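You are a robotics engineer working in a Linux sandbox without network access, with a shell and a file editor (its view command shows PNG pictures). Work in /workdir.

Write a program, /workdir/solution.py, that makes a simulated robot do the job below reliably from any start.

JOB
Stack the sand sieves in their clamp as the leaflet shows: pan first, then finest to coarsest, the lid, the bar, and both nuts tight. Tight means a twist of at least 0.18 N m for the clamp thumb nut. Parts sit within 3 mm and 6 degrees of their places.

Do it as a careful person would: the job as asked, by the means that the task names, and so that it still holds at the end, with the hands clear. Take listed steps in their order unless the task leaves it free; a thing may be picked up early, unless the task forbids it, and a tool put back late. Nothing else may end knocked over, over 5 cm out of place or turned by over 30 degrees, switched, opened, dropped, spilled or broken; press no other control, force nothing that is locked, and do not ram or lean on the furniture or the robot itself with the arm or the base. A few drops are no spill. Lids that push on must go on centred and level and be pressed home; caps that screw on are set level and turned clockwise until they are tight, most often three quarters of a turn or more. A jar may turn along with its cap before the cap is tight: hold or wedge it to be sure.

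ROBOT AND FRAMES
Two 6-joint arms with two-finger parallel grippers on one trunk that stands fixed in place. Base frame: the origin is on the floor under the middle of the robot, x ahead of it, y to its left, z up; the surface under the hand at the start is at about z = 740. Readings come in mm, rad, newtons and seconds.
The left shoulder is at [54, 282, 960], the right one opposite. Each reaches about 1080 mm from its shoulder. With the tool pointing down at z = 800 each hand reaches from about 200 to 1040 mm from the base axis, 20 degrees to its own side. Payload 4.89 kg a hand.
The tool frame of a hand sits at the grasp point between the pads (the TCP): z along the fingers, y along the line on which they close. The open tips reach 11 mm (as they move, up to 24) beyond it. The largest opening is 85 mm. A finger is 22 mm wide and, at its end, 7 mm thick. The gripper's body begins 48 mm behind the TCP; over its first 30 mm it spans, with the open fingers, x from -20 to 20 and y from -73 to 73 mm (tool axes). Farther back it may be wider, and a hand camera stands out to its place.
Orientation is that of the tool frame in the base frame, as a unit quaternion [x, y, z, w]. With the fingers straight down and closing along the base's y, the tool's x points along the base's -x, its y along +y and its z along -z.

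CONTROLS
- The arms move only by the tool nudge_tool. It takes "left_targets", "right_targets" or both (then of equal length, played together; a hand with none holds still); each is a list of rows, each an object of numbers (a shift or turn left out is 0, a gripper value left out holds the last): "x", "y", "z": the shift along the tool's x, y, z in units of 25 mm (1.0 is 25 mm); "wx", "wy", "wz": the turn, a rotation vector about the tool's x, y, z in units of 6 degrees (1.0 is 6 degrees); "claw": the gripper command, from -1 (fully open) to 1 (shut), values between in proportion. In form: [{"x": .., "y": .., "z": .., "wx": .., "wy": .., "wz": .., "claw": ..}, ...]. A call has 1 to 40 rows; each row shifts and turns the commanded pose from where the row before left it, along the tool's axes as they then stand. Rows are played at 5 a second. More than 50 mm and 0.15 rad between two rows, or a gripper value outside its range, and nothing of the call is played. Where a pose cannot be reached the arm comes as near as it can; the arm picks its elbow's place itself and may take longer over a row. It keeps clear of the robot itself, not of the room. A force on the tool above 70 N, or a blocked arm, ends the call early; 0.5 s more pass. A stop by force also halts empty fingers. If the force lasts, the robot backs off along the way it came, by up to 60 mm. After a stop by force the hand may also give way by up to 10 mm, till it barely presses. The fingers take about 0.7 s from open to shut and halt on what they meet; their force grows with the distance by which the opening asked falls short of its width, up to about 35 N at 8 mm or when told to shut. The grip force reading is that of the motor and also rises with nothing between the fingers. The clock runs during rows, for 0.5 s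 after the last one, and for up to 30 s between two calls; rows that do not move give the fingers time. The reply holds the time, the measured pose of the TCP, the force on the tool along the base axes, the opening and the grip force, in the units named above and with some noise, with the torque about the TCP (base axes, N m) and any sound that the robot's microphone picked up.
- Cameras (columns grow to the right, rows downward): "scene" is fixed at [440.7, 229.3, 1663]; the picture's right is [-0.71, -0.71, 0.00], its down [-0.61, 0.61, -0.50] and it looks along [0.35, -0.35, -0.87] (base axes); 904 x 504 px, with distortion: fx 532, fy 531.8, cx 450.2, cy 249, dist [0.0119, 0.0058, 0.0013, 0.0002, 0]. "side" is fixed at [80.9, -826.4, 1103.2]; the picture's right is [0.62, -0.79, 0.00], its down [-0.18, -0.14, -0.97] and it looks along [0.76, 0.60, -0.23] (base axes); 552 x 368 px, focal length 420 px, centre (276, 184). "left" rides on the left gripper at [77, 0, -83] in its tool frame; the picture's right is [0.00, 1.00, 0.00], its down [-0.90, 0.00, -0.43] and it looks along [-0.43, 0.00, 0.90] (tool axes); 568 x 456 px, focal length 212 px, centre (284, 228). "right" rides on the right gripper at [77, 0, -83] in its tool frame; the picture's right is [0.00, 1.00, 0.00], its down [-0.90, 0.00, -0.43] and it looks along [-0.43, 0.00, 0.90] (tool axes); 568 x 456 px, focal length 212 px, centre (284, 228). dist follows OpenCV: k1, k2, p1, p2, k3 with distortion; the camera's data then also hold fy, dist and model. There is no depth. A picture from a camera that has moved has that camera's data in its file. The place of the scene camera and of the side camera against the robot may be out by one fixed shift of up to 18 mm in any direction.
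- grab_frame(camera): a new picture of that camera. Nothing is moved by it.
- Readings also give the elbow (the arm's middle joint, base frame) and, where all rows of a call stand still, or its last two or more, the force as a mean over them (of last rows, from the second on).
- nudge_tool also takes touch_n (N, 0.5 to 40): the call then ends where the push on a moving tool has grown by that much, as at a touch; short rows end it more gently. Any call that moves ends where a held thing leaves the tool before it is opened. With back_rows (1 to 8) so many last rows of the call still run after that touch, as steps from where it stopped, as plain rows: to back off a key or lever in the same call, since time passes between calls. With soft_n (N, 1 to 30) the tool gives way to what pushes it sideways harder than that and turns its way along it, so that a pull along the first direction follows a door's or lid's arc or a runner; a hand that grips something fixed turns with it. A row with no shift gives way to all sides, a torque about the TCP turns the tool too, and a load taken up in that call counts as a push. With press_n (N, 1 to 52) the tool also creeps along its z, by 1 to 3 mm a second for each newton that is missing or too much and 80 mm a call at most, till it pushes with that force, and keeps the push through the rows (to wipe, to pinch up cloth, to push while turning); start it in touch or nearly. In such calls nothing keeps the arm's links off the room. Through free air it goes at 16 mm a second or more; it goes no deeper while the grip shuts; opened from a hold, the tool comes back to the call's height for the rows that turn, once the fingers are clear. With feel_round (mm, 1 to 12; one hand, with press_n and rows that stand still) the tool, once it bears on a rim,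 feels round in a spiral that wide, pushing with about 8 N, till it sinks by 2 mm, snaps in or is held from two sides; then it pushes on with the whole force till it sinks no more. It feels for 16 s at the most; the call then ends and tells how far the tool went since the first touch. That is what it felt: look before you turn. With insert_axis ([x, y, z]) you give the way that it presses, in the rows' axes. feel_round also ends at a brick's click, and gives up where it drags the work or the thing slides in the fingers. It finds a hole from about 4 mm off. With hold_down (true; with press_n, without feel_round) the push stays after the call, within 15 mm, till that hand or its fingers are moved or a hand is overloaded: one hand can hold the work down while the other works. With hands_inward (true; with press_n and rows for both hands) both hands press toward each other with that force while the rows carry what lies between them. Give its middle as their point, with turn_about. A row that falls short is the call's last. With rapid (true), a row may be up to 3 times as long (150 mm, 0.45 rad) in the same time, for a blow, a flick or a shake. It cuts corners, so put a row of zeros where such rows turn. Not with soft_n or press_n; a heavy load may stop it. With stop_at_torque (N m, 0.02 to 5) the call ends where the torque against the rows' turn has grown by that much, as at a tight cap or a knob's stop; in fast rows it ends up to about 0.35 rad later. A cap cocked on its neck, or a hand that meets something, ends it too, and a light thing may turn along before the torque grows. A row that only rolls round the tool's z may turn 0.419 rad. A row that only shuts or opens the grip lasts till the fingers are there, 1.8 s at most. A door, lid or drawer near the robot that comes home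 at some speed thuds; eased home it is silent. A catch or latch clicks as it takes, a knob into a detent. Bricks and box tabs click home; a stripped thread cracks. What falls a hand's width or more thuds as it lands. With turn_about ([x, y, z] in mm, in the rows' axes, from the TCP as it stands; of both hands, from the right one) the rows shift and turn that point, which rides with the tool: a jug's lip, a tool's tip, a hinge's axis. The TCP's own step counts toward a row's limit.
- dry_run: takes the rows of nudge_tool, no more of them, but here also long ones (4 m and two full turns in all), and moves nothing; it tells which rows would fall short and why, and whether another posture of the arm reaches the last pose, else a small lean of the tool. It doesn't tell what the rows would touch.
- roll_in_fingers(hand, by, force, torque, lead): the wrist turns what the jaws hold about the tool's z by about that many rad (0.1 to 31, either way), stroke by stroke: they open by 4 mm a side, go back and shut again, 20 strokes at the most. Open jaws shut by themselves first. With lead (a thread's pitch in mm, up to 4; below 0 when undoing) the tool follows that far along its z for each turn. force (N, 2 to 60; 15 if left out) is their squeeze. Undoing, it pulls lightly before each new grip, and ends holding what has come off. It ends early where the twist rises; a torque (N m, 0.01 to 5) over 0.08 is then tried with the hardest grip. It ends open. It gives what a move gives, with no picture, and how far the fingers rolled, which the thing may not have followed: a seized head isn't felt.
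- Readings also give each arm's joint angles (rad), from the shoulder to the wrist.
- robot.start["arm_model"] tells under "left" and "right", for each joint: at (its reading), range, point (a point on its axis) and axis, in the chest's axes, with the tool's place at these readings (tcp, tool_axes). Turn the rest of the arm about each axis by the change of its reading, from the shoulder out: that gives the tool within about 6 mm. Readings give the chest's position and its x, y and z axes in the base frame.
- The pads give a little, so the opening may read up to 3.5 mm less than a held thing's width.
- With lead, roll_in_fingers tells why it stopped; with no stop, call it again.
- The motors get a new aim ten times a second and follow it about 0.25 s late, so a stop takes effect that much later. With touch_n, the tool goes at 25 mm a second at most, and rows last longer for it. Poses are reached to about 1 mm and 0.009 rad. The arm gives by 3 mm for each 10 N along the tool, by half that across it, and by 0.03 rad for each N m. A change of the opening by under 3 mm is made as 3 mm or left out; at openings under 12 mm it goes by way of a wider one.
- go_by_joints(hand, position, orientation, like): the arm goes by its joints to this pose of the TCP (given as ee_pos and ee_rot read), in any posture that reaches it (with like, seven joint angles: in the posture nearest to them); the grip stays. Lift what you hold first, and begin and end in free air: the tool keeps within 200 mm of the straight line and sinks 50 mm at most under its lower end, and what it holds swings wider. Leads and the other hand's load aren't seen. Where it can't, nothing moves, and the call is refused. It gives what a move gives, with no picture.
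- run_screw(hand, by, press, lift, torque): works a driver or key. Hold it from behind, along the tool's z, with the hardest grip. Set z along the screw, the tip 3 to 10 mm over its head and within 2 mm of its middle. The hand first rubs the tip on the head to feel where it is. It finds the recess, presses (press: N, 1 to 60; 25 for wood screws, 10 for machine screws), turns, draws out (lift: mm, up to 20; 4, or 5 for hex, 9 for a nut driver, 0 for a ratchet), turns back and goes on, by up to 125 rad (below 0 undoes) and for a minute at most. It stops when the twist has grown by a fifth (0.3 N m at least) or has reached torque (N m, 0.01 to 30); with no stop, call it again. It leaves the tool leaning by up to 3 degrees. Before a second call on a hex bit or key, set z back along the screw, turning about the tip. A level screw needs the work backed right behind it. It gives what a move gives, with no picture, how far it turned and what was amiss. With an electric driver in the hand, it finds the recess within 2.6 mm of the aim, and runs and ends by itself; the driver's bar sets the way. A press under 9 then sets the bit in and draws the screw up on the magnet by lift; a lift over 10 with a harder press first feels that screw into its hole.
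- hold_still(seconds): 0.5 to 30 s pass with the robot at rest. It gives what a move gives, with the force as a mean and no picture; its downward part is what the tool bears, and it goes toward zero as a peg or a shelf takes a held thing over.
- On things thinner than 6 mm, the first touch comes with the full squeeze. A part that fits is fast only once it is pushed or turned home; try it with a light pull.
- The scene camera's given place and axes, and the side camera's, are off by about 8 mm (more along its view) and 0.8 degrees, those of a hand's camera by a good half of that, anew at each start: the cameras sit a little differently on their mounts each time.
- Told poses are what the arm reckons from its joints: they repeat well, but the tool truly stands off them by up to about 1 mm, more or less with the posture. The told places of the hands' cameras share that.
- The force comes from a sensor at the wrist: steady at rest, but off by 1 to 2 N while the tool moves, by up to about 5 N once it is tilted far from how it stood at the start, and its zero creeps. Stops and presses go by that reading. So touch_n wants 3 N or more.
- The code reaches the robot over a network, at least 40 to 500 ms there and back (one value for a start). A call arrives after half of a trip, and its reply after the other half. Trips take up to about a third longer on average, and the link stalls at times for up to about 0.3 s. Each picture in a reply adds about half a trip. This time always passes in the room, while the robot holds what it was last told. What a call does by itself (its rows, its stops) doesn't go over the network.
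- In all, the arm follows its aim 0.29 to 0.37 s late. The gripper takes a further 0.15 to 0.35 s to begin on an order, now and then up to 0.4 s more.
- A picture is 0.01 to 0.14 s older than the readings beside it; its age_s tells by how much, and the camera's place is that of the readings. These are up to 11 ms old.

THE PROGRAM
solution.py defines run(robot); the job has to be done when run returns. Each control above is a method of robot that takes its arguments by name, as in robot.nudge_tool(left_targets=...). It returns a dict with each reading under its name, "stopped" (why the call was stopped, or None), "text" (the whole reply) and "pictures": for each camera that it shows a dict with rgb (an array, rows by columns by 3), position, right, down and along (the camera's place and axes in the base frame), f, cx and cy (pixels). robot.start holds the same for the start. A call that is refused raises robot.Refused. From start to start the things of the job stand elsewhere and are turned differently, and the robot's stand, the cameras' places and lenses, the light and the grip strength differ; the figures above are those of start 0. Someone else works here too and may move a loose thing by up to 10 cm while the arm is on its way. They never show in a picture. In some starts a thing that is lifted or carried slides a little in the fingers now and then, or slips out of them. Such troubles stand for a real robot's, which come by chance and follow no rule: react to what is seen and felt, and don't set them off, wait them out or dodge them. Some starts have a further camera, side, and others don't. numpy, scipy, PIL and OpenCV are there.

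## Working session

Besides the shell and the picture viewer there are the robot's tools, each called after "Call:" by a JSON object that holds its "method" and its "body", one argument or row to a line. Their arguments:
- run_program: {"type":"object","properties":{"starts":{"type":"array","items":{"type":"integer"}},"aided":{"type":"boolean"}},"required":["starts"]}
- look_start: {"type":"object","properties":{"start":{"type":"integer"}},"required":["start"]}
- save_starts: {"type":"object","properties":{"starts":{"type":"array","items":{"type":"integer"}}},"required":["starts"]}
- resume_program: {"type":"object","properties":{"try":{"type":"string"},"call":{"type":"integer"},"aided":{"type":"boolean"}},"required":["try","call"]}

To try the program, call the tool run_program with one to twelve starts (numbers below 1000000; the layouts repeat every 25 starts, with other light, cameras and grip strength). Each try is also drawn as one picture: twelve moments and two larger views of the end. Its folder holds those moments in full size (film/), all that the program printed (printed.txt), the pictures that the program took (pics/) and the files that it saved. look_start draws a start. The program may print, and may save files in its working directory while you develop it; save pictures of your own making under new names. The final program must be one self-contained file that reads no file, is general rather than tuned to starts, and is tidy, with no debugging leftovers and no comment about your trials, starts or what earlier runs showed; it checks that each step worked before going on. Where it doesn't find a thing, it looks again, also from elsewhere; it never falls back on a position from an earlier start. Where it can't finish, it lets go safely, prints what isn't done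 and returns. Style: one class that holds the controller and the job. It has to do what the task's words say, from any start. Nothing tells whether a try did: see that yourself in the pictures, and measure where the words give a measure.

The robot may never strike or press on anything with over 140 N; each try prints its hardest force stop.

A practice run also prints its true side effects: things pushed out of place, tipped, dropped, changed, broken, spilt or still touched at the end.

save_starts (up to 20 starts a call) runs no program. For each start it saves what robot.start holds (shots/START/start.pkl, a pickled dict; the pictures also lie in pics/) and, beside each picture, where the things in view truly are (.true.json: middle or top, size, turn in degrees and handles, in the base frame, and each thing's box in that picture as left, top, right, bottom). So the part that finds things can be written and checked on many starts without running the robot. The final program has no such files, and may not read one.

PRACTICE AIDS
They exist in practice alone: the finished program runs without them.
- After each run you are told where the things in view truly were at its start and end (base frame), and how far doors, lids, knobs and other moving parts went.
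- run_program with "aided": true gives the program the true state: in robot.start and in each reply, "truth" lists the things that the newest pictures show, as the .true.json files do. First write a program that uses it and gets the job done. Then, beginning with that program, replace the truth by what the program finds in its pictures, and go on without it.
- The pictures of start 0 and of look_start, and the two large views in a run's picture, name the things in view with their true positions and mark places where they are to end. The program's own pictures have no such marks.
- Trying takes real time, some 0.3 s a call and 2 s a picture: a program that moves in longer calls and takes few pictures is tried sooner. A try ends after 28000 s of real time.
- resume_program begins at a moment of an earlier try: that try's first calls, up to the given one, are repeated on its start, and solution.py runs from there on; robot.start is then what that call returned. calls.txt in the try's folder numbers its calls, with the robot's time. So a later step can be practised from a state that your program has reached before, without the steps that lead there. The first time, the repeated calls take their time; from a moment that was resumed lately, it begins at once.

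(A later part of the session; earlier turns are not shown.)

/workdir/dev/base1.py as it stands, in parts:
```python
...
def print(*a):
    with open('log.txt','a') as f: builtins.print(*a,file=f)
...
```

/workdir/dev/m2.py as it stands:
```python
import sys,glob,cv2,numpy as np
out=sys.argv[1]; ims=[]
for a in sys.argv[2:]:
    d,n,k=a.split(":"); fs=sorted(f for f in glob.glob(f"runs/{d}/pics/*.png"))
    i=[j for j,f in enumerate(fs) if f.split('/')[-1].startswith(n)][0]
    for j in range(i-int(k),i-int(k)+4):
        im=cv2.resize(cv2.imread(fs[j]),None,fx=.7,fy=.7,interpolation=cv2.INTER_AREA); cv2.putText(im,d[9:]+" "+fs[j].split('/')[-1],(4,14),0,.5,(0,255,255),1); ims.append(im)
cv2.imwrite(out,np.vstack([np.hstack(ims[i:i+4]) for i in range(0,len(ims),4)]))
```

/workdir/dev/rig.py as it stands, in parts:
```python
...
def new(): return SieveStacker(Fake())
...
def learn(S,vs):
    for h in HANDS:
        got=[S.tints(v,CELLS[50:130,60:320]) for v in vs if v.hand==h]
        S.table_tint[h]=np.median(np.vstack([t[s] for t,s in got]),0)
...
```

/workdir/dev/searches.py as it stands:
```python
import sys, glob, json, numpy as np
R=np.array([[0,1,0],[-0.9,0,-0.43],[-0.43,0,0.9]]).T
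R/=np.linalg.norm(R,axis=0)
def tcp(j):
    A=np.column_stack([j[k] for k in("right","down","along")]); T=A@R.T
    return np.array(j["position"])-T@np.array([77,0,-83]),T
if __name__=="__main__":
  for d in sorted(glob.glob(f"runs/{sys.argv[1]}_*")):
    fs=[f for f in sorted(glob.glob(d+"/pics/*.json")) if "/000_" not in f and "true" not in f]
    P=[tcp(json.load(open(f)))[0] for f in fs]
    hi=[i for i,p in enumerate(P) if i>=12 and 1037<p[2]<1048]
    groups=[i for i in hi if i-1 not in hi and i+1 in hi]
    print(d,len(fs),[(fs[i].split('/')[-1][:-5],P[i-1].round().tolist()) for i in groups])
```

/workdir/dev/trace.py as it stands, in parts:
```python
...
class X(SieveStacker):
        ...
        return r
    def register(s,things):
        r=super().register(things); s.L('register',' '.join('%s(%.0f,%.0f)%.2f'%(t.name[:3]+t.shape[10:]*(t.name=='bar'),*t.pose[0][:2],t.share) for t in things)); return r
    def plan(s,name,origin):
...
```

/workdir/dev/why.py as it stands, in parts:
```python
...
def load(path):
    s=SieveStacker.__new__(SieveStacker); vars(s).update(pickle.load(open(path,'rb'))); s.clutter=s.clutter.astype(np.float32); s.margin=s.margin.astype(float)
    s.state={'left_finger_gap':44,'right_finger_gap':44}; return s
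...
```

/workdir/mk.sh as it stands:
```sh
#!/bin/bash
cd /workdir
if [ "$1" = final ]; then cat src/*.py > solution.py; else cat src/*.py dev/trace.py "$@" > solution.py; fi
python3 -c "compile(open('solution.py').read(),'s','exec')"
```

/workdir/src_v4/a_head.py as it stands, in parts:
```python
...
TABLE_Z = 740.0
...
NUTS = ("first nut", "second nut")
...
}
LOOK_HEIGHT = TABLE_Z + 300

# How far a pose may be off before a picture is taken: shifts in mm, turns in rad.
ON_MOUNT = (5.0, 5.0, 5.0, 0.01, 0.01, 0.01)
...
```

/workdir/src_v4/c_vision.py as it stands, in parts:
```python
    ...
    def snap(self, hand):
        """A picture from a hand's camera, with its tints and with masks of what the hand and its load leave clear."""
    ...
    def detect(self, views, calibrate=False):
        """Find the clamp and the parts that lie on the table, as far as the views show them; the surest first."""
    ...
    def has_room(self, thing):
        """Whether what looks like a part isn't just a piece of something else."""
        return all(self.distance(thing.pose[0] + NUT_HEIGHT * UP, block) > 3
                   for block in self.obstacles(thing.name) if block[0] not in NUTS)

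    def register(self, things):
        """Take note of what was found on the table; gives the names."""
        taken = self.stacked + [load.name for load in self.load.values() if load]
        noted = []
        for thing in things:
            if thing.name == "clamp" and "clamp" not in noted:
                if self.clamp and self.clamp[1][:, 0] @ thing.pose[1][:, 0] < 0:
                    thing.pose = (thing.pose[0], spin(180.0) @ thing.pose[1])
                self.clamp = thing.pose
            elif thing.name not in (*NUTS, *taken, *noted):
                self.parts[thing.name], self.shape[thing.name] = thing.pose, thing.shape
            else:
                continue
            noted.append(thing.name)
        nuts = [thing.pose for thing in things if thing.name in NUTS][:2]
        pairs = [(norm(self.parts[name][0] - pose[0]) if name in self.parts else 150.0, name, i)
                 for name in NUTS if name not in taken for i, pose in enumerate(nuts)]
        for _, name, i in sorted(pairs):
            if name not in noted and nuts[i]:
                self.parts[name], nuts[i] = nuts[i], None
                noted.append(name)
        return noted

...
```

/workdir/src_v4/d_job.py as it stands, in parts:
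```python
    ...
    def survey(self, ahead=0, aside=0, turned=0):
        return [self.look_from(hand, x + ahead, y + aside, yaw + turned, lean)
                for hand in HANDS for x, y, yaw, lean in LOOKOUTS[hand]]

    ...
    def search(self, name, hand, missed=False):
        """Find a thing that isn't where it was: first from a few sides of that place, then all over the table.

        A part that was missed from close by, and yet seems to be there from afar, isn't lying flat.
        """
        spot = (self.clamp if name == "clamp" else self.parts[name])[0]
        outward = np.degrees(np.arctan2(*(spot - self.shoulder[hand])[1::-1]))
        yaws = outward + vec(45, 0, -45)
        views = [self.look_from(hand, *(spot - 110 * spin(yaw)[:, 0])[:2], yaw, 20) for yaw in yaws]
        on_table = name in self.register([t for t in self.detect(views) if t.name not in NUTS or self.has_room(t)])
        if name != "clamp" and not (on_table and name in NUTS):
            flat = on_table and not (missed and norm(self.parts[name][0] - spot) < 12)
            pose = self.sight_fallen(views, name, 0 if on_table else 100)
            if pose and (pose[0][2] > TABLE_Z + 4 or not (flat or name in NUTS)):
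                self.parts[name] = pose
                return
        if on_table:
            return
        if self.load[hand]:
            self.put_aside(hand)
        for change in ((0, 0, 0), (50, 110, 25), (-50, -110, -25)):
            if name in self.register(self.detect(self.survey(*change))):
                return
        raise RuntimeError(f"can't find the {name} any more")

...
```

Call:
{"method": "run_program", "body": {
  "starts": [91001,91032,91062,91088,91114,91140,91166,91192,91219,91245,91271,91297]
}}

```text
start 91001: the program ran to its end; ended at 1248 s after 588 calls; force stops 0; side effects: none; picture: runs/054_start91001/film.png
truly, at the start (base frame, mm): sieve clamp middle [863.0, -125.0, 841.0], turned 23.0 degrees; catch pan middle [662.0, -342.0, 757.0], turned -72.0 degrees; blue sieve middle [836.0, 312.0, 757.0], turned -176.0 degrees; green sieve middle [753.0, -526.0, 757.0], turned -38.0 degrees; yellow sieve middle [659.0, 103.0, 757.0], turned -45.0 degrees; red sieve middle [925.0, -328.0, 757.0], turned 124.0 degrees; sieve lid middle [916.0, 167.0, 753.0], turned 14.0 degrees; clamp bar middle [808.0, 85.0, 757.0], turned -95.0 degrees; clamp thumb nut middle [623.0, 244.0, 747.0], turned 79.0 degrees; clamp thumb nut middle [763.0, -273.0, 747.0], turned 58.0 degrees
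truly, at the end (base frame, mm): sieve clamp middle [863.0, -125.0, 841.0], turned 23.0 degrees; catch pan middle [862.0, -124.0, 769.0], turned -63.0 degrees; blue sieve middle [862.0, -124.0, 796.0], turned 162.0 degrees; green sieve middle [862.0, -124.0, 823.0], turned -11.0 degrees; yellow sieve middle [862.0, -125.0, 850.0], turned -45.0 degrees; red sieve middle [862.0, -125.0, 877.0], turned 124.0 degrees; sieve lid middle [862.0, -125.0, 900.0], turned 19.0 degrees; clamp bar middle [862.0, -125.0, 914.0], turned -157.0 degrees; clamp thumb nut middle [794.0, -153.0, 938.0], turned -30.0 degrees; clamp thumb nut middle [931.0, -96.0, 938.0], turned 25.0 degrees
The sieves are stacked, and both nuts held against a twist of 0.22 N m.

start 91032: the program ran to its end; ended at 1020 s after 503 calls; force stops 0; side effects: none; picture: runs/054_start91032/film.png
truly, at the start (base frame, mm): sieve clamp middle [887.0, -148.0, 841.0], turned 2.0 degrees; catch pan middle [721.0, -322.0, 757.0], turned 99.0 degrees; blue sieve middle [999.0, 85.0, 757.0], turned -83.0 degrees; green sieve middle [745.0, -529.0, 757.0], turned -157.0 degrees; yellow sieve middle [838.0, 250.0, 757.0], turned 122.0 degrees; red sieve middle [941.0, -329.0, 757.0], turned -94.0 degrees; sieve lid middle [752.0, 8.0, 753.0], turned 87.0 degrees; clamp bar middle [697.0, -154.0, 757.0], turned -122.0 degrees; clamp thumb nut middle [874.0, 18.0, 747.0], turned -159.0 degrees; clamp thumb nut middle [895.0, -585.0, 747.0], turned 130.0 degrees
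truly, at the end (base frame, mm): sieve clamp middle [887.0, -148.0, 841.0], turned 2.0 degrees; catch pan middle [887.0, -149.0, 769.0], turned 108.0 degrees; blue sieve middle [886.0, -149.0, 796.0], turned -110.0 degrees; green sieve middle [886.0, -149.0, 823.0], turned -119.0 degrees; yellow sieve middle [887.0, -149.0, 850.0], turned 21.0 degrees; red sieve middle [886.0, -149.0, 877.0], turned -115.0 degrees; sieve lid middle [886.0, -149.0, 900.0], turned 82.0 degrees; clamp bar middle [887.0, -147.0, 914.0], turned -178.0 degrees; clamp thumb nut middle [961.0, -146.0, 938.0], turned 77.0 degrees; clamp thumb nut middle [813.0, -150.0, 938.0], turned 90.0 degrees
The sieves are stacked, and both nuts held against a twist of 0.22 N m.

start 91062: the program ran to its end; ended at 1058 s after 454 calls; force stops 0; side effects: none; picture: runs/054_start91062/film.png
truly, at the start (base frame, mm): sieve clamp middle [903.0, -264.0, 841.0], turned 9.0 degrees; catch pan middle [799.0, -509.0, 757.0], turned -18.0 degrees; blue sieve middle [852.0, -59.0, 757.0], turned 141.0 degrees; green sieve middle [761.0, -747.0, 757.0], turned 90.0 degrees; yellow sieve middle [745.0, 109.0, 757.0], turned 143.0 degrees; red sieve middle [966.0, -464.0, 757.0], turned -151.0 degrees; sieve lid middle [701.0, -81.0, 753.0], turned -70.0 degrees; clamp bar middle [778.0, -416.0, 757.0], turned -2.0 degrees; clamp thumb nut middle [871.0, 116.0, 747.0], turned 105.0 degrees; clamp thumb nut middle [762.0, -609.0, 747.0], turned 82.0 degrees
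truly, at the end (base frame, mm): sieve clamp middle [903.0, -264.0, 841.0], turned 9.0 degrees; catch pan middle [903.0, -264.0, 769.0], turned 0.0 degrees; blue sieve middle [903.0, -264.0, 796.0], turned 127.0 degrees; green sieve middle [903.0, -264.0, 823.0], turned 121.0 degrees; yellow sieve middle [903.0, -264.0, 850.0], turned 114.0 degrees; red sieve middle [903.0, -264.0, 877.0], turned -117.0 degrees; sieve lid middle [903.0, -264.0, 900.0], turned -85.0 degrees; clamp bar middle [902.0, -264.0, 914.0], turned 9.0 degrees; clamp thumb nut middle [976.0, -253.0, 938.0], turned -10.0 degrees; clamp thumb nut middle [830.0, -275.0, 938.0], turned 58.0 degrees
The sieves are stacked, and both nuts held against a twist of 0.22 N m.

start 91088: the program ran to its end; ended at 1163 s after 521 calls; force stops 0; side effects: none; picture: runs/054_start91088/film.png
truly, at the start (base frame, mm): sieve clamp middle [907.0, -184.0, 841.0], turned -128.0 degrees; catch pan middle [738.0, -378.0, 757.0], turned -85.0 degrees; blue sieve middle [886.0, 50.0, 757.0], turned -165.0 degrees; green sieve middle [745.0, -569.0, 757.0], turned 82.0 degrees; yellow sieve middle [789.0, 193.0, 757.0], turned 6.0 degrees; red sieve middle [985.0, -391.0, 757.0], turned 163.0 degrees; sieve lid middle [694.0, 42.0, 753.0], turned 5.0 degrees; clamp bar middle [742.0, -140.0, 757.0], turned -84.0 degrees; clamp thumb nut middle [999.0, 198.0, 747.0], turned -134.0 degrees; clamp thumb nut middle [899.0, -623.0, 747.0], turned -150.0 degrees
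truly, at the end (base frame, mm): sieve clamp middle [907.0, -184.0, 841.0], turned -129.0 degrees; catch pan middle [907.0, -184.0, 769.0], turned -45.0 degrees; blue sieve middle [907.0, -184.0, 796.0], turned 170.0 degrees; green sieve middle [907.0, -185.0, 823.0], turned 137.0 degrees; yellow sieve middle [906.0, -185.0, 850.0], turned -39.0 degrees; red sieve middle [906.0, -185.0, 877.0], turned 173.0 degrees; sieve lid middle [907.0, -185.0, 900.0], turned -15.0 degrees; clamp bar middle [907.0, -185.0, 914.0], turned -129.0 degrees; clamp thumb nut middle [861.0, -242.0, 938.0], turned 97.0 degrees; clamp thumb nut middle [953.0, -126.0, 938.0], turned -165.0 degrees
The sieves are stacked, and both nuts held against a twist of 0.22 N m.

start 91114: the program ran to its end; ended at 910 s after 472 calls; force stops 0; side effects: none; picture: runs/054_start91114/film.png
truly, at the start (base frame, mm): sieve clamp middle [815.0, -250.0, 841.0], turned -90.0 degrees; catch pan middle [698.0, -494.0, 757.0], turned -61.0 degrees; blue sieve middle [831.0, -70.0, 757.0], turned -88.0 degrees; green sieve middle [700.0, -649.0, 757.0], turned 162.0 degrees; yellow sieve middle [662.0, 189.0, 757.0], turned 35.0 degrees; red sieve middle [857.0, -463.0, 757.0], turned -177.0 degrees; sieve lid middle [657.0, 10.0, 753.0], turned 160.0 degrees; clamp bar middle [673.0, -389.0, 757.0], turned 176.0 degrees; clamp thumb nut middle [843.0, 126.0, 747.0], turned 68.0 degrees; clamp thumb nut middle [688.0, -306.0, 747.0], turned -167.0 degrees
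truly, at the end (base frame, mm): sieve clamp middle [815.0, -250.0, 841.0], turned -90.0 degrees; catch pan middle [814.0, -251.0, 769.0], turned 74.0 degrees; blue sieve middle [813.0, -251.0, 796.0], turned -12.0 degrees; green sieve middle [814.0, -251.0, 823.0], turned -78.0 degrees; yellow sieve middle [814.0, -251.0, 850.0], turned 80.0 degrees; red sieve middle [814.0, -251.0, 877.0], turned -112.0 degrees; sieve lid middle [814.0, -251.0, 900.0], turned 170.0 degrees; clamp bar middle [814.0, -251.0, 914.0], turned -90.0 degrees; clamp thumb nut middle [815.0, -176.0, 938.0], turned -42.0 degrees; clamp thumb nut middle [815.0, -324.0, 938.0], turned 155.0 degrees
The sieves are stacked, and both nuts held against a twist of 0.22 N m.

start 91140: the program ran to its end; ended at 947 s after 480 calls; force stops 0; side effects: none; picture: runs/054_start91140/film.png
truly, at the start (base frame, mm): sieve clamp middle [824.0, -169.0, 841.0], turned -96.0 degrees; catch pan middle [716.0, -373.0, 757.0], turned -74.0 degrees; blue sieve middle [930.0, 92.0, 757.0], turned -173.0 degrees; green sieve middle [838.0, -545.0, 757.0], turned 37.0 degrees; yellow sieve middle [734.0, 291.0, 757.0], turned -31.0 degrees; red sieve middle [997.0, -358.0, 757.0], turned 93.0 degrees; sieve lid middle [770.0, 112.0, 753.0], turned 46.0 degrees; clamp bar middle [698.0, -130.0, 757.0], turned -94.0 degrees; clamp thumb nut middle [886.0, 259.0, 747.0], turned -38.0 degrees; clamp thumb nut middle [878.0, -378.0, 747.0], turned 86.0 degrees
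truly, at the end (base frame, mm): sieve clamp middle [823.0, -169.0, 841.0], turned -96.0 degrees; catch pan middle [824.0, -168.0, 769.0], turned 7.0 degrees; blue sieve middle [823.0, -168.0, 796.0], turned 142.0 degrees; green sieve middle [823.0, -168.0, 823.0], turned 131.0 degrees; yellow sieve middle [823.0, -168.0, 850.0], turned -59.0 degrees; red sieve middle [823.0, -169.0, 877.0], turned 95.0 degrees; sieve lid middle [823.0, -169.0, 900.0], turned 46.0 degrees; clamp bar middle [823.0, -169.0, 914.0], turned 84.0 degrees; clamp thumb nut middle [832.0, -95.0, 938.0], turned -144.0 degrees; clamp thumb nut middle [815.0, -242.0, 938.0], turned 39.0 degrees
The sieves are stacked, and both nuts held against a twist of 0.22 N m.

start 91166: the program ran to its end; ended at 1130 s after 528 calls; force stops 0; side effects: none; picture: runs/054_start91166/film.png
truly, at the start (base frame, mm): sieve clamp middle [913.0, -143.0, 841.0], turned 86.0 degrees; catch pan middle [707.0, -370.0, 757.0], turned -12.0 degrees; blue sieve middle [950.0, 57.0, 757.0], turned -90.0 degrees; green sieve middle [950.0, -554.0, 757.0], turned -88.0 degrees; yellow sieve middle [750.0, 283.0, 757.0], turned -14.0 degrees; red sieve middle [898.0, -365.0, 757.0], turned -13.0 degrees; sieve lid middle [746.0, 58.0, 753.0], turned 148.0 degrees; clamp bar middle [742.0, -133.0, 757.0], turned -101.0 degrees; clamp thumb nut middle [881.0, 190.0, 747.0], turned -142.0 degrees; clamp thumb nut middle [820.0, -518.0, 747.0], turned -21.0 degrees
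truly, at the end (base frame, mm): sieve clamp middle [913.0, -143.0, 841.0], turned 86.0 degrees; catch pan middle [913.0, -144.0, 769.0], turned 60.0 degrees; blue sieve middle [912.0, -144.0, 796.0], turned -94.0 degrees; green sieve middle [912.0, -143.0, 823.0], turned -1.0 degrees; yellow sieve middle [912.0, -143.0, 850.0], turned -58.0 degrees; red sieve middle [912.0, -143.0, 877.0], turned 18.0 degrees; sieve lid middle [912.0, -144.0, 900.0], turned 158.0 degrees; clamp bar middle [912.0, -142.0, 914.0], turned -94.0 degrees; clamp thumb nut middle [918.0, -69.0, 938.0], turned 119.0 degrees; clamp thumb nut middle [907.0, -217.0, 938.0], turned -52.0 degrees
The sieves are stacked, and both nuts held against a twist of 0.22 N m.

start 91192: the program ran to its end; ended at 1057 s after 497 calls; force stops 0; side effects: none; picture: runs/054_start91192/film.png
truly, at the start (base frame, mm): sieve clamp middle [897.0, -119.0, 841.0], turned 63.0 degrees; catch pan middle [669.0, -407.0, 757.0], turned 70.0 degrees; blue sieve middle [830.0, 70.0, 757.0], turned -90.0 degrees; green sieve middle [873.0, -538.0, 757.0], turned 54.0 degrees; yellow sieve middle [694.0, 269.0, 757.0], turned -19.0 degrees; red sieve middle [821.0, -337.0, 757.0], turned -63.0 degrees; sieve lid middle [917.0, 213.0, 753.0], turned 156.0 degrees; clamp bar middle [700.0, 21.0, 757.0], turned 114.0 degrees; clamp thumb nut middle [930.0, 45.0, 747.0], turned -65.0 degrees; clamp thumb nut middle [652.0, -161.0, 747.0], turned 113.0 degrees
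truly, at the end (base frame, mm): sieve clamp middle [897.0, -119.0, 841.0], turned 63.0 degrees; catch pan middle [896.0, -119.0, 769.0], turned 121.0 degrees; blue sieve middle [895.0, -118.0, 796.0], turned -68.0 degrees; green sieve middle [896.0, -118.0, 823.0], turned 121.0 degrees; yellow sieve middle [896.0, -119.0, 850.0], turned -38.0 degrees; red sieve middle [897.0, -119.0, 877.0], turned 28.0 degrees; sieve lid middle [896.0, -119.0, 900.0], turned 126.0 degrees; clamp bar middle [896.0, -119.0, 914.0], turned 63.0 degrees; clamp thumb nut middle [930.0, -53.0, 938.0], turned -142.0 degrees; clamp thumb nut middle [863.0, -185.0, 938.0], turned 57.0 degrees
The sieves are stacked, and both nuts held against a twist of 0.22 N m.

start 91219: the program ran to its end; ended at 1159 s after 515 calls; force stops 0; side effects: none; picture: runs/054_start91219/film.png
truly, at the start (base frame, mm): sieve clamp middle [920.0, -240.0, 841.0], turned 75.0 degrees; catch pan middle [702.0, -484.0, 757.0], turned 123.0 degrees; blue sieve middle [886.0, -15.0, 757.0], turned -62.0 degrees; green sieve middle [764.0, -700.0, 757.0], turned 163.0 degrees; yellow sieve middle [724.0, 107.0, 757.0], turned -149.0 degrees; red sieve middle [866.0, -436.0, 757.0], turned 96.0 degrees; sieve lid middle [725.0, -78.0, 753.0], turned 142.0 degrees; clamp bar middle [741.0, -271.0, 757.0], turned 97.0 degrees; clamp thumb nut middle [885.0, 120.0, 747.0], turned -83.0 degrees; clamp thumb nut middle [817.0, -576.0, 747.0], turned 169.0 degrees
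truly, at the end (base frame, mm): sieve clamp middle [919.0, -239.0, 841.0], turned 75.0 degrees; catch pan middle [919.0, -239.0, 769.0], turned -152.0 degrees; blue sieve middle [919.0, -239.0, 796.0], turned -66.0 degrees; green sieve middle [919.0, -239.0, 823.0], turned -95.0 degrees; yellow sieve middle [918.0, -239.0, 850.0], turned -102.0 degrees; red sieve middle [918.0, -239.0, 877.0], turned 141.0 degrees; sieve lid middle [918.0, -239.0, 900.0], turned 169.0 degrees; clamp bar middle [919.0, -240.0, 914.0], turned -104.0 degrees; clamp thumb nut middle [938.0, -168.0, 938.0], turned 154.0 degrees; clamp thumb nut middle [901.0, -311.0, 938.0], turned 35.0 degrees
The sieves are stacked, and both nuts held against a twist of 0.22 N m.

start 91245: the program ran to its end; ended at 930 s after 465 calls; force stops 0; side effects: none; picture: runs/054_start91245/film.png
truly, at the start (base frame, mm): sieve clamp middle [827.0, -191.0, 841.0], turned -94.0 degrees; catch pan middle [741.0, -459.0, 757.0], turned -12.0 degrees; blue sieve middle [859.0, 29.0, 757.0], turned 162.0 degrees; green sieve middle [735.0, -616.0, 757.0], turned 108.0 degrees; yellow sieve middle [729.0, 185.0, 757.0], turned 116.0 degrees; red sieve middle [1014.0, -491.0, 757.0], turned 8.0 degrees; sieve lid middle [699.0, 14.0, 753.0], turned -64.0 degrees; clamp bar middle [638.0, -258.0, 757.0], turned -102.0 degrees; clamp thumb nut middle [714.0, -140.0, 747.0], turned 66.0 degrees; clamp thumb nut middle [948.0, -327.0, 747.0], turned 29.0 degrees
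truly, at the end (base frame, mm): sieve clamp middle [827.0, -192.0, 841.0], turned -94.0 degrees; catch pan middle [827.0, -191.0, 769.0], turned -87.0 degrees; blue sieve middle [827.0, -191.0, 796.0], turned 88.0 degrees; green sieve middle [827.0, -192.0, 823.0], turned -144.0 degrees; yellow sieve middle [826.0, -191.0, 850.0], turned 120.0 degrees; red sieve middle [827.0, -192.0, 877.0], turned 14.0 degrees; sieve lid middle [827.0, -192.0, 900.0], turned -64.0 degrees; clamp bar middle [827.0, -192.0, 914.0], turned -94.0 degrees; clamp thumb nut middle [832.0, -118.0, 938.0], turned 16.0 degrees; clamp thumb nut middle [822.0, -265.0, 938.0], turned -69.0 degrees
The sieves are stacked, and both nuts held against a twist of 0.22 N m.

start 91271: the program ran to its end; ended at 1116 s after 531 calls; force stops 0; side effects: none; picture: runs/054_start91271/film.png
truly, at the start (base frame, mm): sieve clamp middle [877.0, -157.0, 841.0], turned 143.0 degrees; catch pan middle [665.0, -340.0, 757.0], turned -81.0 degrees; blue sieve middle [875.0, 120.0, 757.0], turned -111.0 degrees; green sieve middle [761.0, -514.0, 757.0], turned 135.0 degrees; yellow sieve middle [711.0, 282.0, 757.0], turned -178.0 degrees; red sieve middle [930.0, -377.0, 757.0], turned 18.0 degrees; sieve lid middle [696.0, 116.0, 753.0], turned 1.0 degrees; clamp bar middle [681.0, -154.0, 757.0], turned -66.0 degrees; clamp thumb nut middle [765.0, 5.0, 747.0], turned -3.0 degrees; clamp thumb nut middle [941.0, -592.0, 747.0], turned 9.0 degrees
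truly, at the end (base frame, mm): sieve clamp middle [876.0, -158.0, 841.0], turned 143.0 degrees; catch pan middle [876.0, -157.0, 769.0], turned -97.0 degrees; blue sieve middle [877.0, -157.0, 796.0], turned -96.0 degrees; green sieve middle [876.0, -158.0, 823.0], turned 134.0 degrees; yellow sieve middle [875.0, -158.0, 850.0], turned 164.0 degrees; red sieve middle [876.0, -158.0, 877.0], turned 31.0 degrees; sieve lid middle [876.0, -157.0, 900.0], turned -26.0 degrees; clamp bar middle [876.0, -157.0, 914.0], turned -37.0 degrees; clamp thumb nut middle [818.0, -113.0, 938.0], turned -84.0 degrees; clamp thumb nut middle [935.0, -202.0, 938.0], turned -54.0 degrees
The sieves are stacked, and both nuts held against a twist of 0.22 N m.

start 91297: the program ran to its end; ended at 1239 s after 570 calls; force stops 0; side effects: none; picture: runs/054_start91297/film.png
truly, at the start (base frame, mm): sieve clamp middle [880.0, -132.0, 841.0], turned -19.0 degrees; catch pan middle [658.0, -386.0, 757.0], turned -58.0 degrees; blue sieve middle [888.0, 98.0, 757.0], turned -85.0 degrees; green sieve middle [706.0, -602.0, 757.0], turned -4.0 degrees; yellow sieve middle [709.0, 171.0, 757.0], turned 172.0 degrees; red sieve middle [953.0, -360.0, 757.0], turned 114.0 degrees; sieve lid middle [648.0, 21.0, 753.0], turned 0.0 degrees; clamp bar middle [671.0, -177.0, 757.0], turned 41.0 degrees; clamp thumb nut middle [670.0, 273.0, 747.0], turned -56.0 degrees; clamp thumb nut middle [809.0, -499.0, 747.0], turned -18.0 degrees
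truly, at the end (base frame, mm): sieve clamp middle [879.0, -132.0, 841.0], turned -19.0 degrees; catch pan middle [880.0, -132.0, 769.0], turned -65.0 degrees; blue sieve middle [880.0, -132.0, 796.0], turned -36.0 degrees; green sieve middle [881.0, -131.0, 823.0], turned 5.0 degrees; yellow sieve middle [880.0, -131.0, 850.0], turned 120.0 degrees; red sieve middle [880.0, -132.0, 877.0], turned 119.0 degrees; sieve lid middle [879.0, -133.0, 900.0], turned -19.0 degrees; clamp bar middle [879.0, -132.0, 914.0], turned -19.0 degrees; clamp thumb nut middle [949.0, -157.0, 938.0], turned -130.0 degrees; clamp thumb nut middle [810.0, -108.0, 938.0], turned -38.0 degrees
The sieves are stacked, and both nuts held against a twist of 0.22 N m.
```

```bash
cd /workdir && python dev/searches.py 054
```

```text
runs/054_start91001 108 [('278_right', [808.0, 82.0, 817.0]), ('446_right', [622.0, 242.0, 795.0])]
runs/054_start91032 85 []
runs/054_start91062 83 []
runs/054_start91088 96 [('078_right', [839.0, 59.0, 809.0]), ('286_right', [748.0, -241.0, 838.0])]
runs/054_start91114 83 []
runs/054_start91140 88 [('123_right', [853.0, -496.0, 806.0])]
runs/054_start91166 83 []
runs/054_start91192 83 []
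runs/054_start91219 95 [('163_right', [699.0, 149.0, 846.0]), ('254_right', [723.0, -77.0, 847.0])]
runs/054_start91245 83 []
runs/054_start91271 93 [('253_right', [694.0, 115.0, 847.0])]
runs/054_start91297 92 []
```

```bash
cd /workdir && sed -i 's/fx=.7,fy=.7/fx=.55,fy=.55/' dev/m2.py && python dev/m2.py /tmp/a.png 054_start91001:278:3 054_start91001:446:3 054_start91088:078:3 054_start91088:286:3; python dev/m2.py /tmp/b.png 054_start91140:123:3 054_start91219:163:3 054_start91219:254:3 054_start91271:253:3
python - <<'EOF'
import glob,cv2,numpy as np
ims=[]
for d in sorted(glob.glob('/workdir/runs/054_*')):
    im=cv2.imread(d+'/film.png')[405:595,960:1280].copy(); cv2.putText(im,d[-5:],(260,184),0,.5,(0,255,255),1); ims.append(im)
cv2.imwrite('/tmp/c.png',np.vstack([np.hstack(ims[i:i+4]) for i in range(0,12,4)]))
EOF
cmp solution.py runs/054_start91001/solution.py && echo same
```

```text
same
```

View /tmp/a.png

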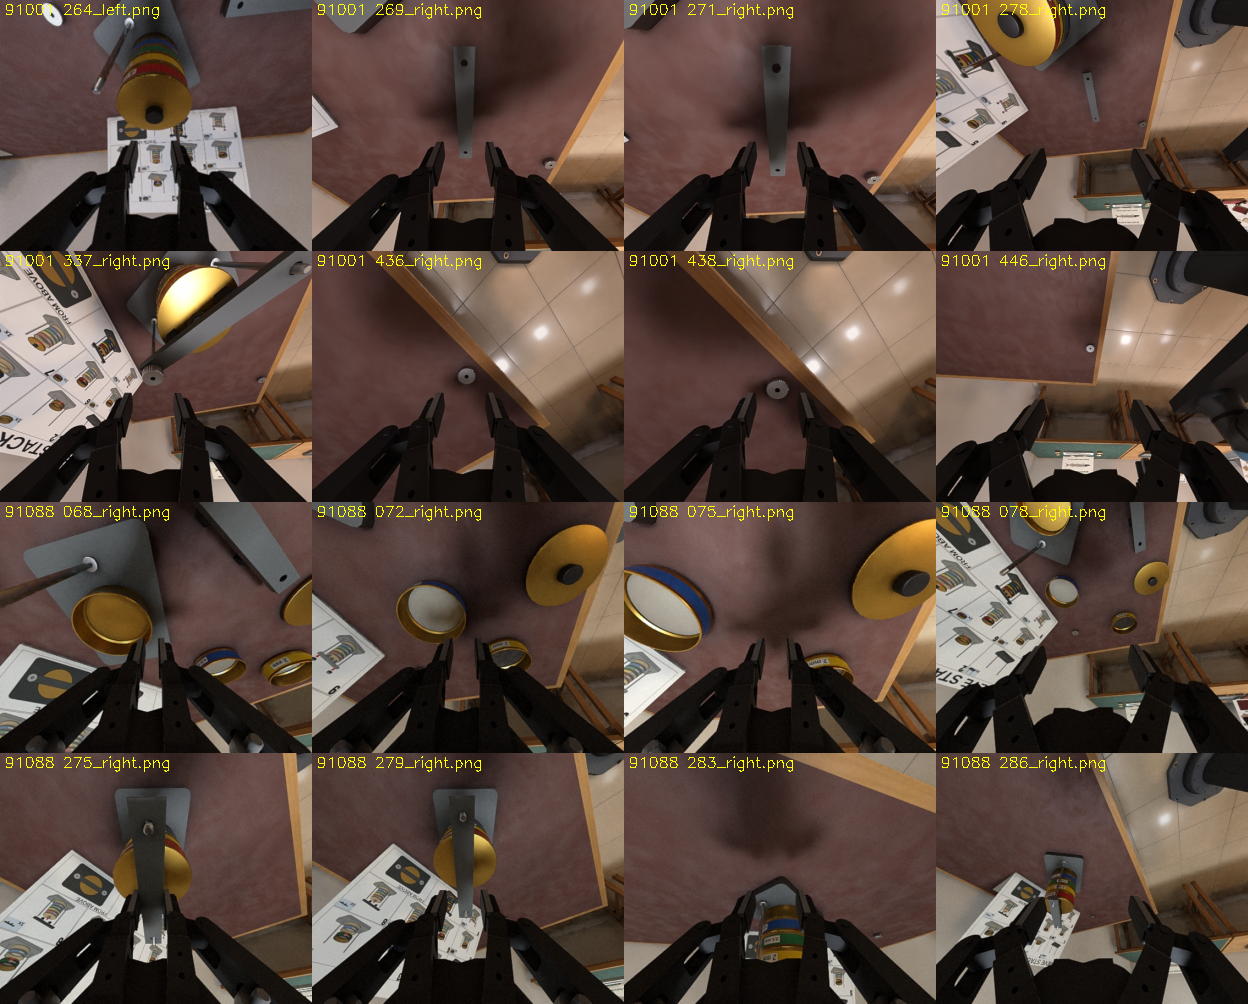

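View /tmp/b.png

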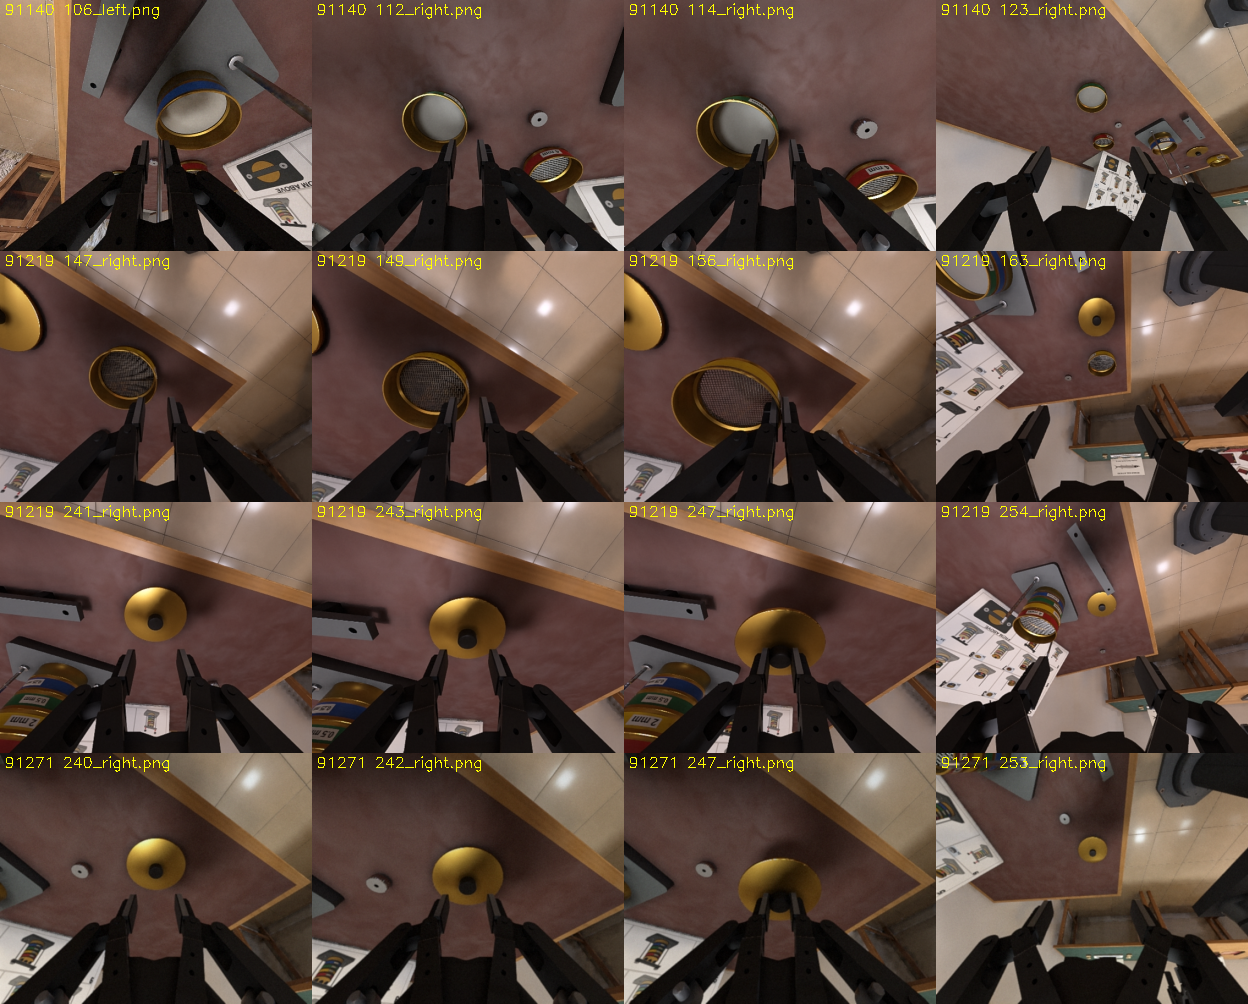

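View /tmp/c.png

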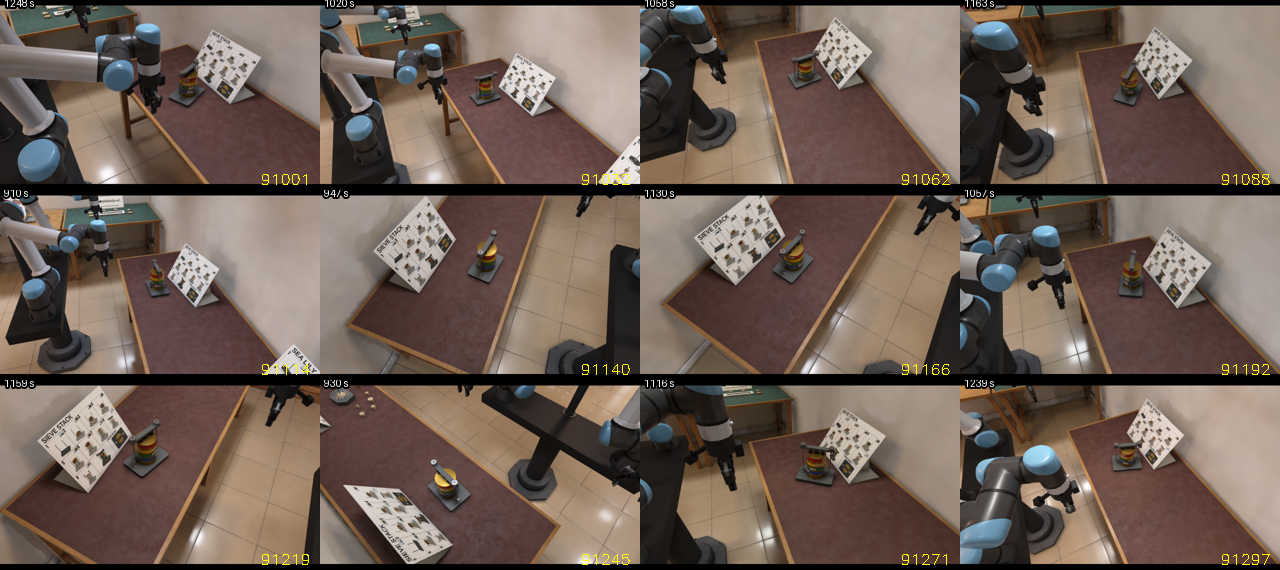

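```bash
cd /workdir && cat > dev/phantom.py <<'EOF'
from inh import *
import json
d='../runs/054_start91088/pics/'
S=new()
def view(f):
    j=json.load(open(f)); cam=f.split('_')[-1][:-5]; j.update(rgb=cv2.imread(f[:-4]+'png')[:,:,::-1].copy(),cam=cam,read={cam+'_finger_gap':85.})
    return snap(S,j)
fs=[f for f in sorted(glob.glob(d+'*.json')) if '/000_' not in f]
vs=[view(f) for f in fs[:12]]; learn(S,vs); print(S.register(S.detect(vs,True)),[S.parts[n][0] for n in NUTS], 'bar',S.parts['bar'][0])
i=[k for k,f in enumerate(fs) if '/078_' in f][0]; it=iter(fs[i:i+3])
S.look_from=lambda *a:view(next(it)); S.search('blue','right',missed=True); print([S.parts[n][0] for n in NUTS],S.parts['blue'][0],'bar',S.parts['bar'][0])
EOF
cd dev && python phantom.py && cd .. && python - <<'EOF'
def sub(p,a,b):
    s=open(p).read(); assert s.count(a)==1,a; open(p,'w').write(s.replace(a,b))
sub('src/c_vision.py','''    def register(self, things):
        """Take note of what was found on the table; gives the names."""''','''    def register(self, things, sought=None):
        """Take note of what was found on the table; gives the names. Only a nut that is sought may have gone far."""''')
sub('src/c_vision.py','if name in self.parts else 150.0, name, i)','if name in self.parts else NEARBY, name, i)')
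sub('src/c_vision.py','''        for _, name, i in sorted(pairs):
            if name not in noted and nuts[i]:''','''        for way, name, i in sorted(pairs):
            if name not in noted and nuts[i] and (way <= NEARBY or name == sought):''')
sub('src/a_head.py','LOOK_HEIGHT = TABLE_Z + 300\n','LOOK_HEIGHT = TABLE_Z + 300\nNEARBY = 150.0  # a nut within this of a known place is taken for the one that lay there\n')
sub('src/d_job.py','''        on_table = name in self.register([t for t in self.detect(views) if t.name not in NUTS or self.has_room(t)])
''','''        things = [thing for thing in self.detect(views) if thing.name not in NUTS or self.has_room(thing)]
        on_table = name in self.register(things, name)
''')
sub('src/d_job.py','self.register(self.detect(self.survey(*change))):','self.register(self.detect(self.survey(*change)), name):')
sub('dev/trace.py','''def register(s,things):
        r=super().register(things)''','''def register(s,things,*a):
        r=super().register(things,*a)''')
EOF
cd dev && python phantom.py
```

```text
['pan', 'green', 'red', 'blue', 'yellow', 'bar', 'lid', 'clamp', 'first nut', 'second nut'] [array([ 899.3, -623.9,  740. ]), array([998.9 , 196.93, 740.  ])] bar [ 741.66 -140.95  740.  ]
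[array([ 753.46, -239.57,  740.  ]), array([998.9 , 196.93, 740.  ])] [962.42   2.01 740.  ] bar [ 741.77 -140.83  740.  ]
['pan', 'green', 'red', 'blue', 'yellow', 'bar', 'lid', 'clamp', 'first nut', 'second nut'] [array([ 899.3, -623.9,  740. ]), array([998.9 , 196.93, 740.  ])] bar [ 741.66 -140.95  740.  ]
[array([ 899.3, -623.9,  740. ]), array([998.9 , 196.93, 740.  ])] [962.42   2.01 740.  ] bar [ 741.77 -140.83  740.  ]
```

```bash
cd /workdir && ./mk.sh final && awk 'length>120' solution.py; grep -n "truth\|pickle\|open(" solution.py; cp solution.py final_v4.py
```

```text
(no output)
```

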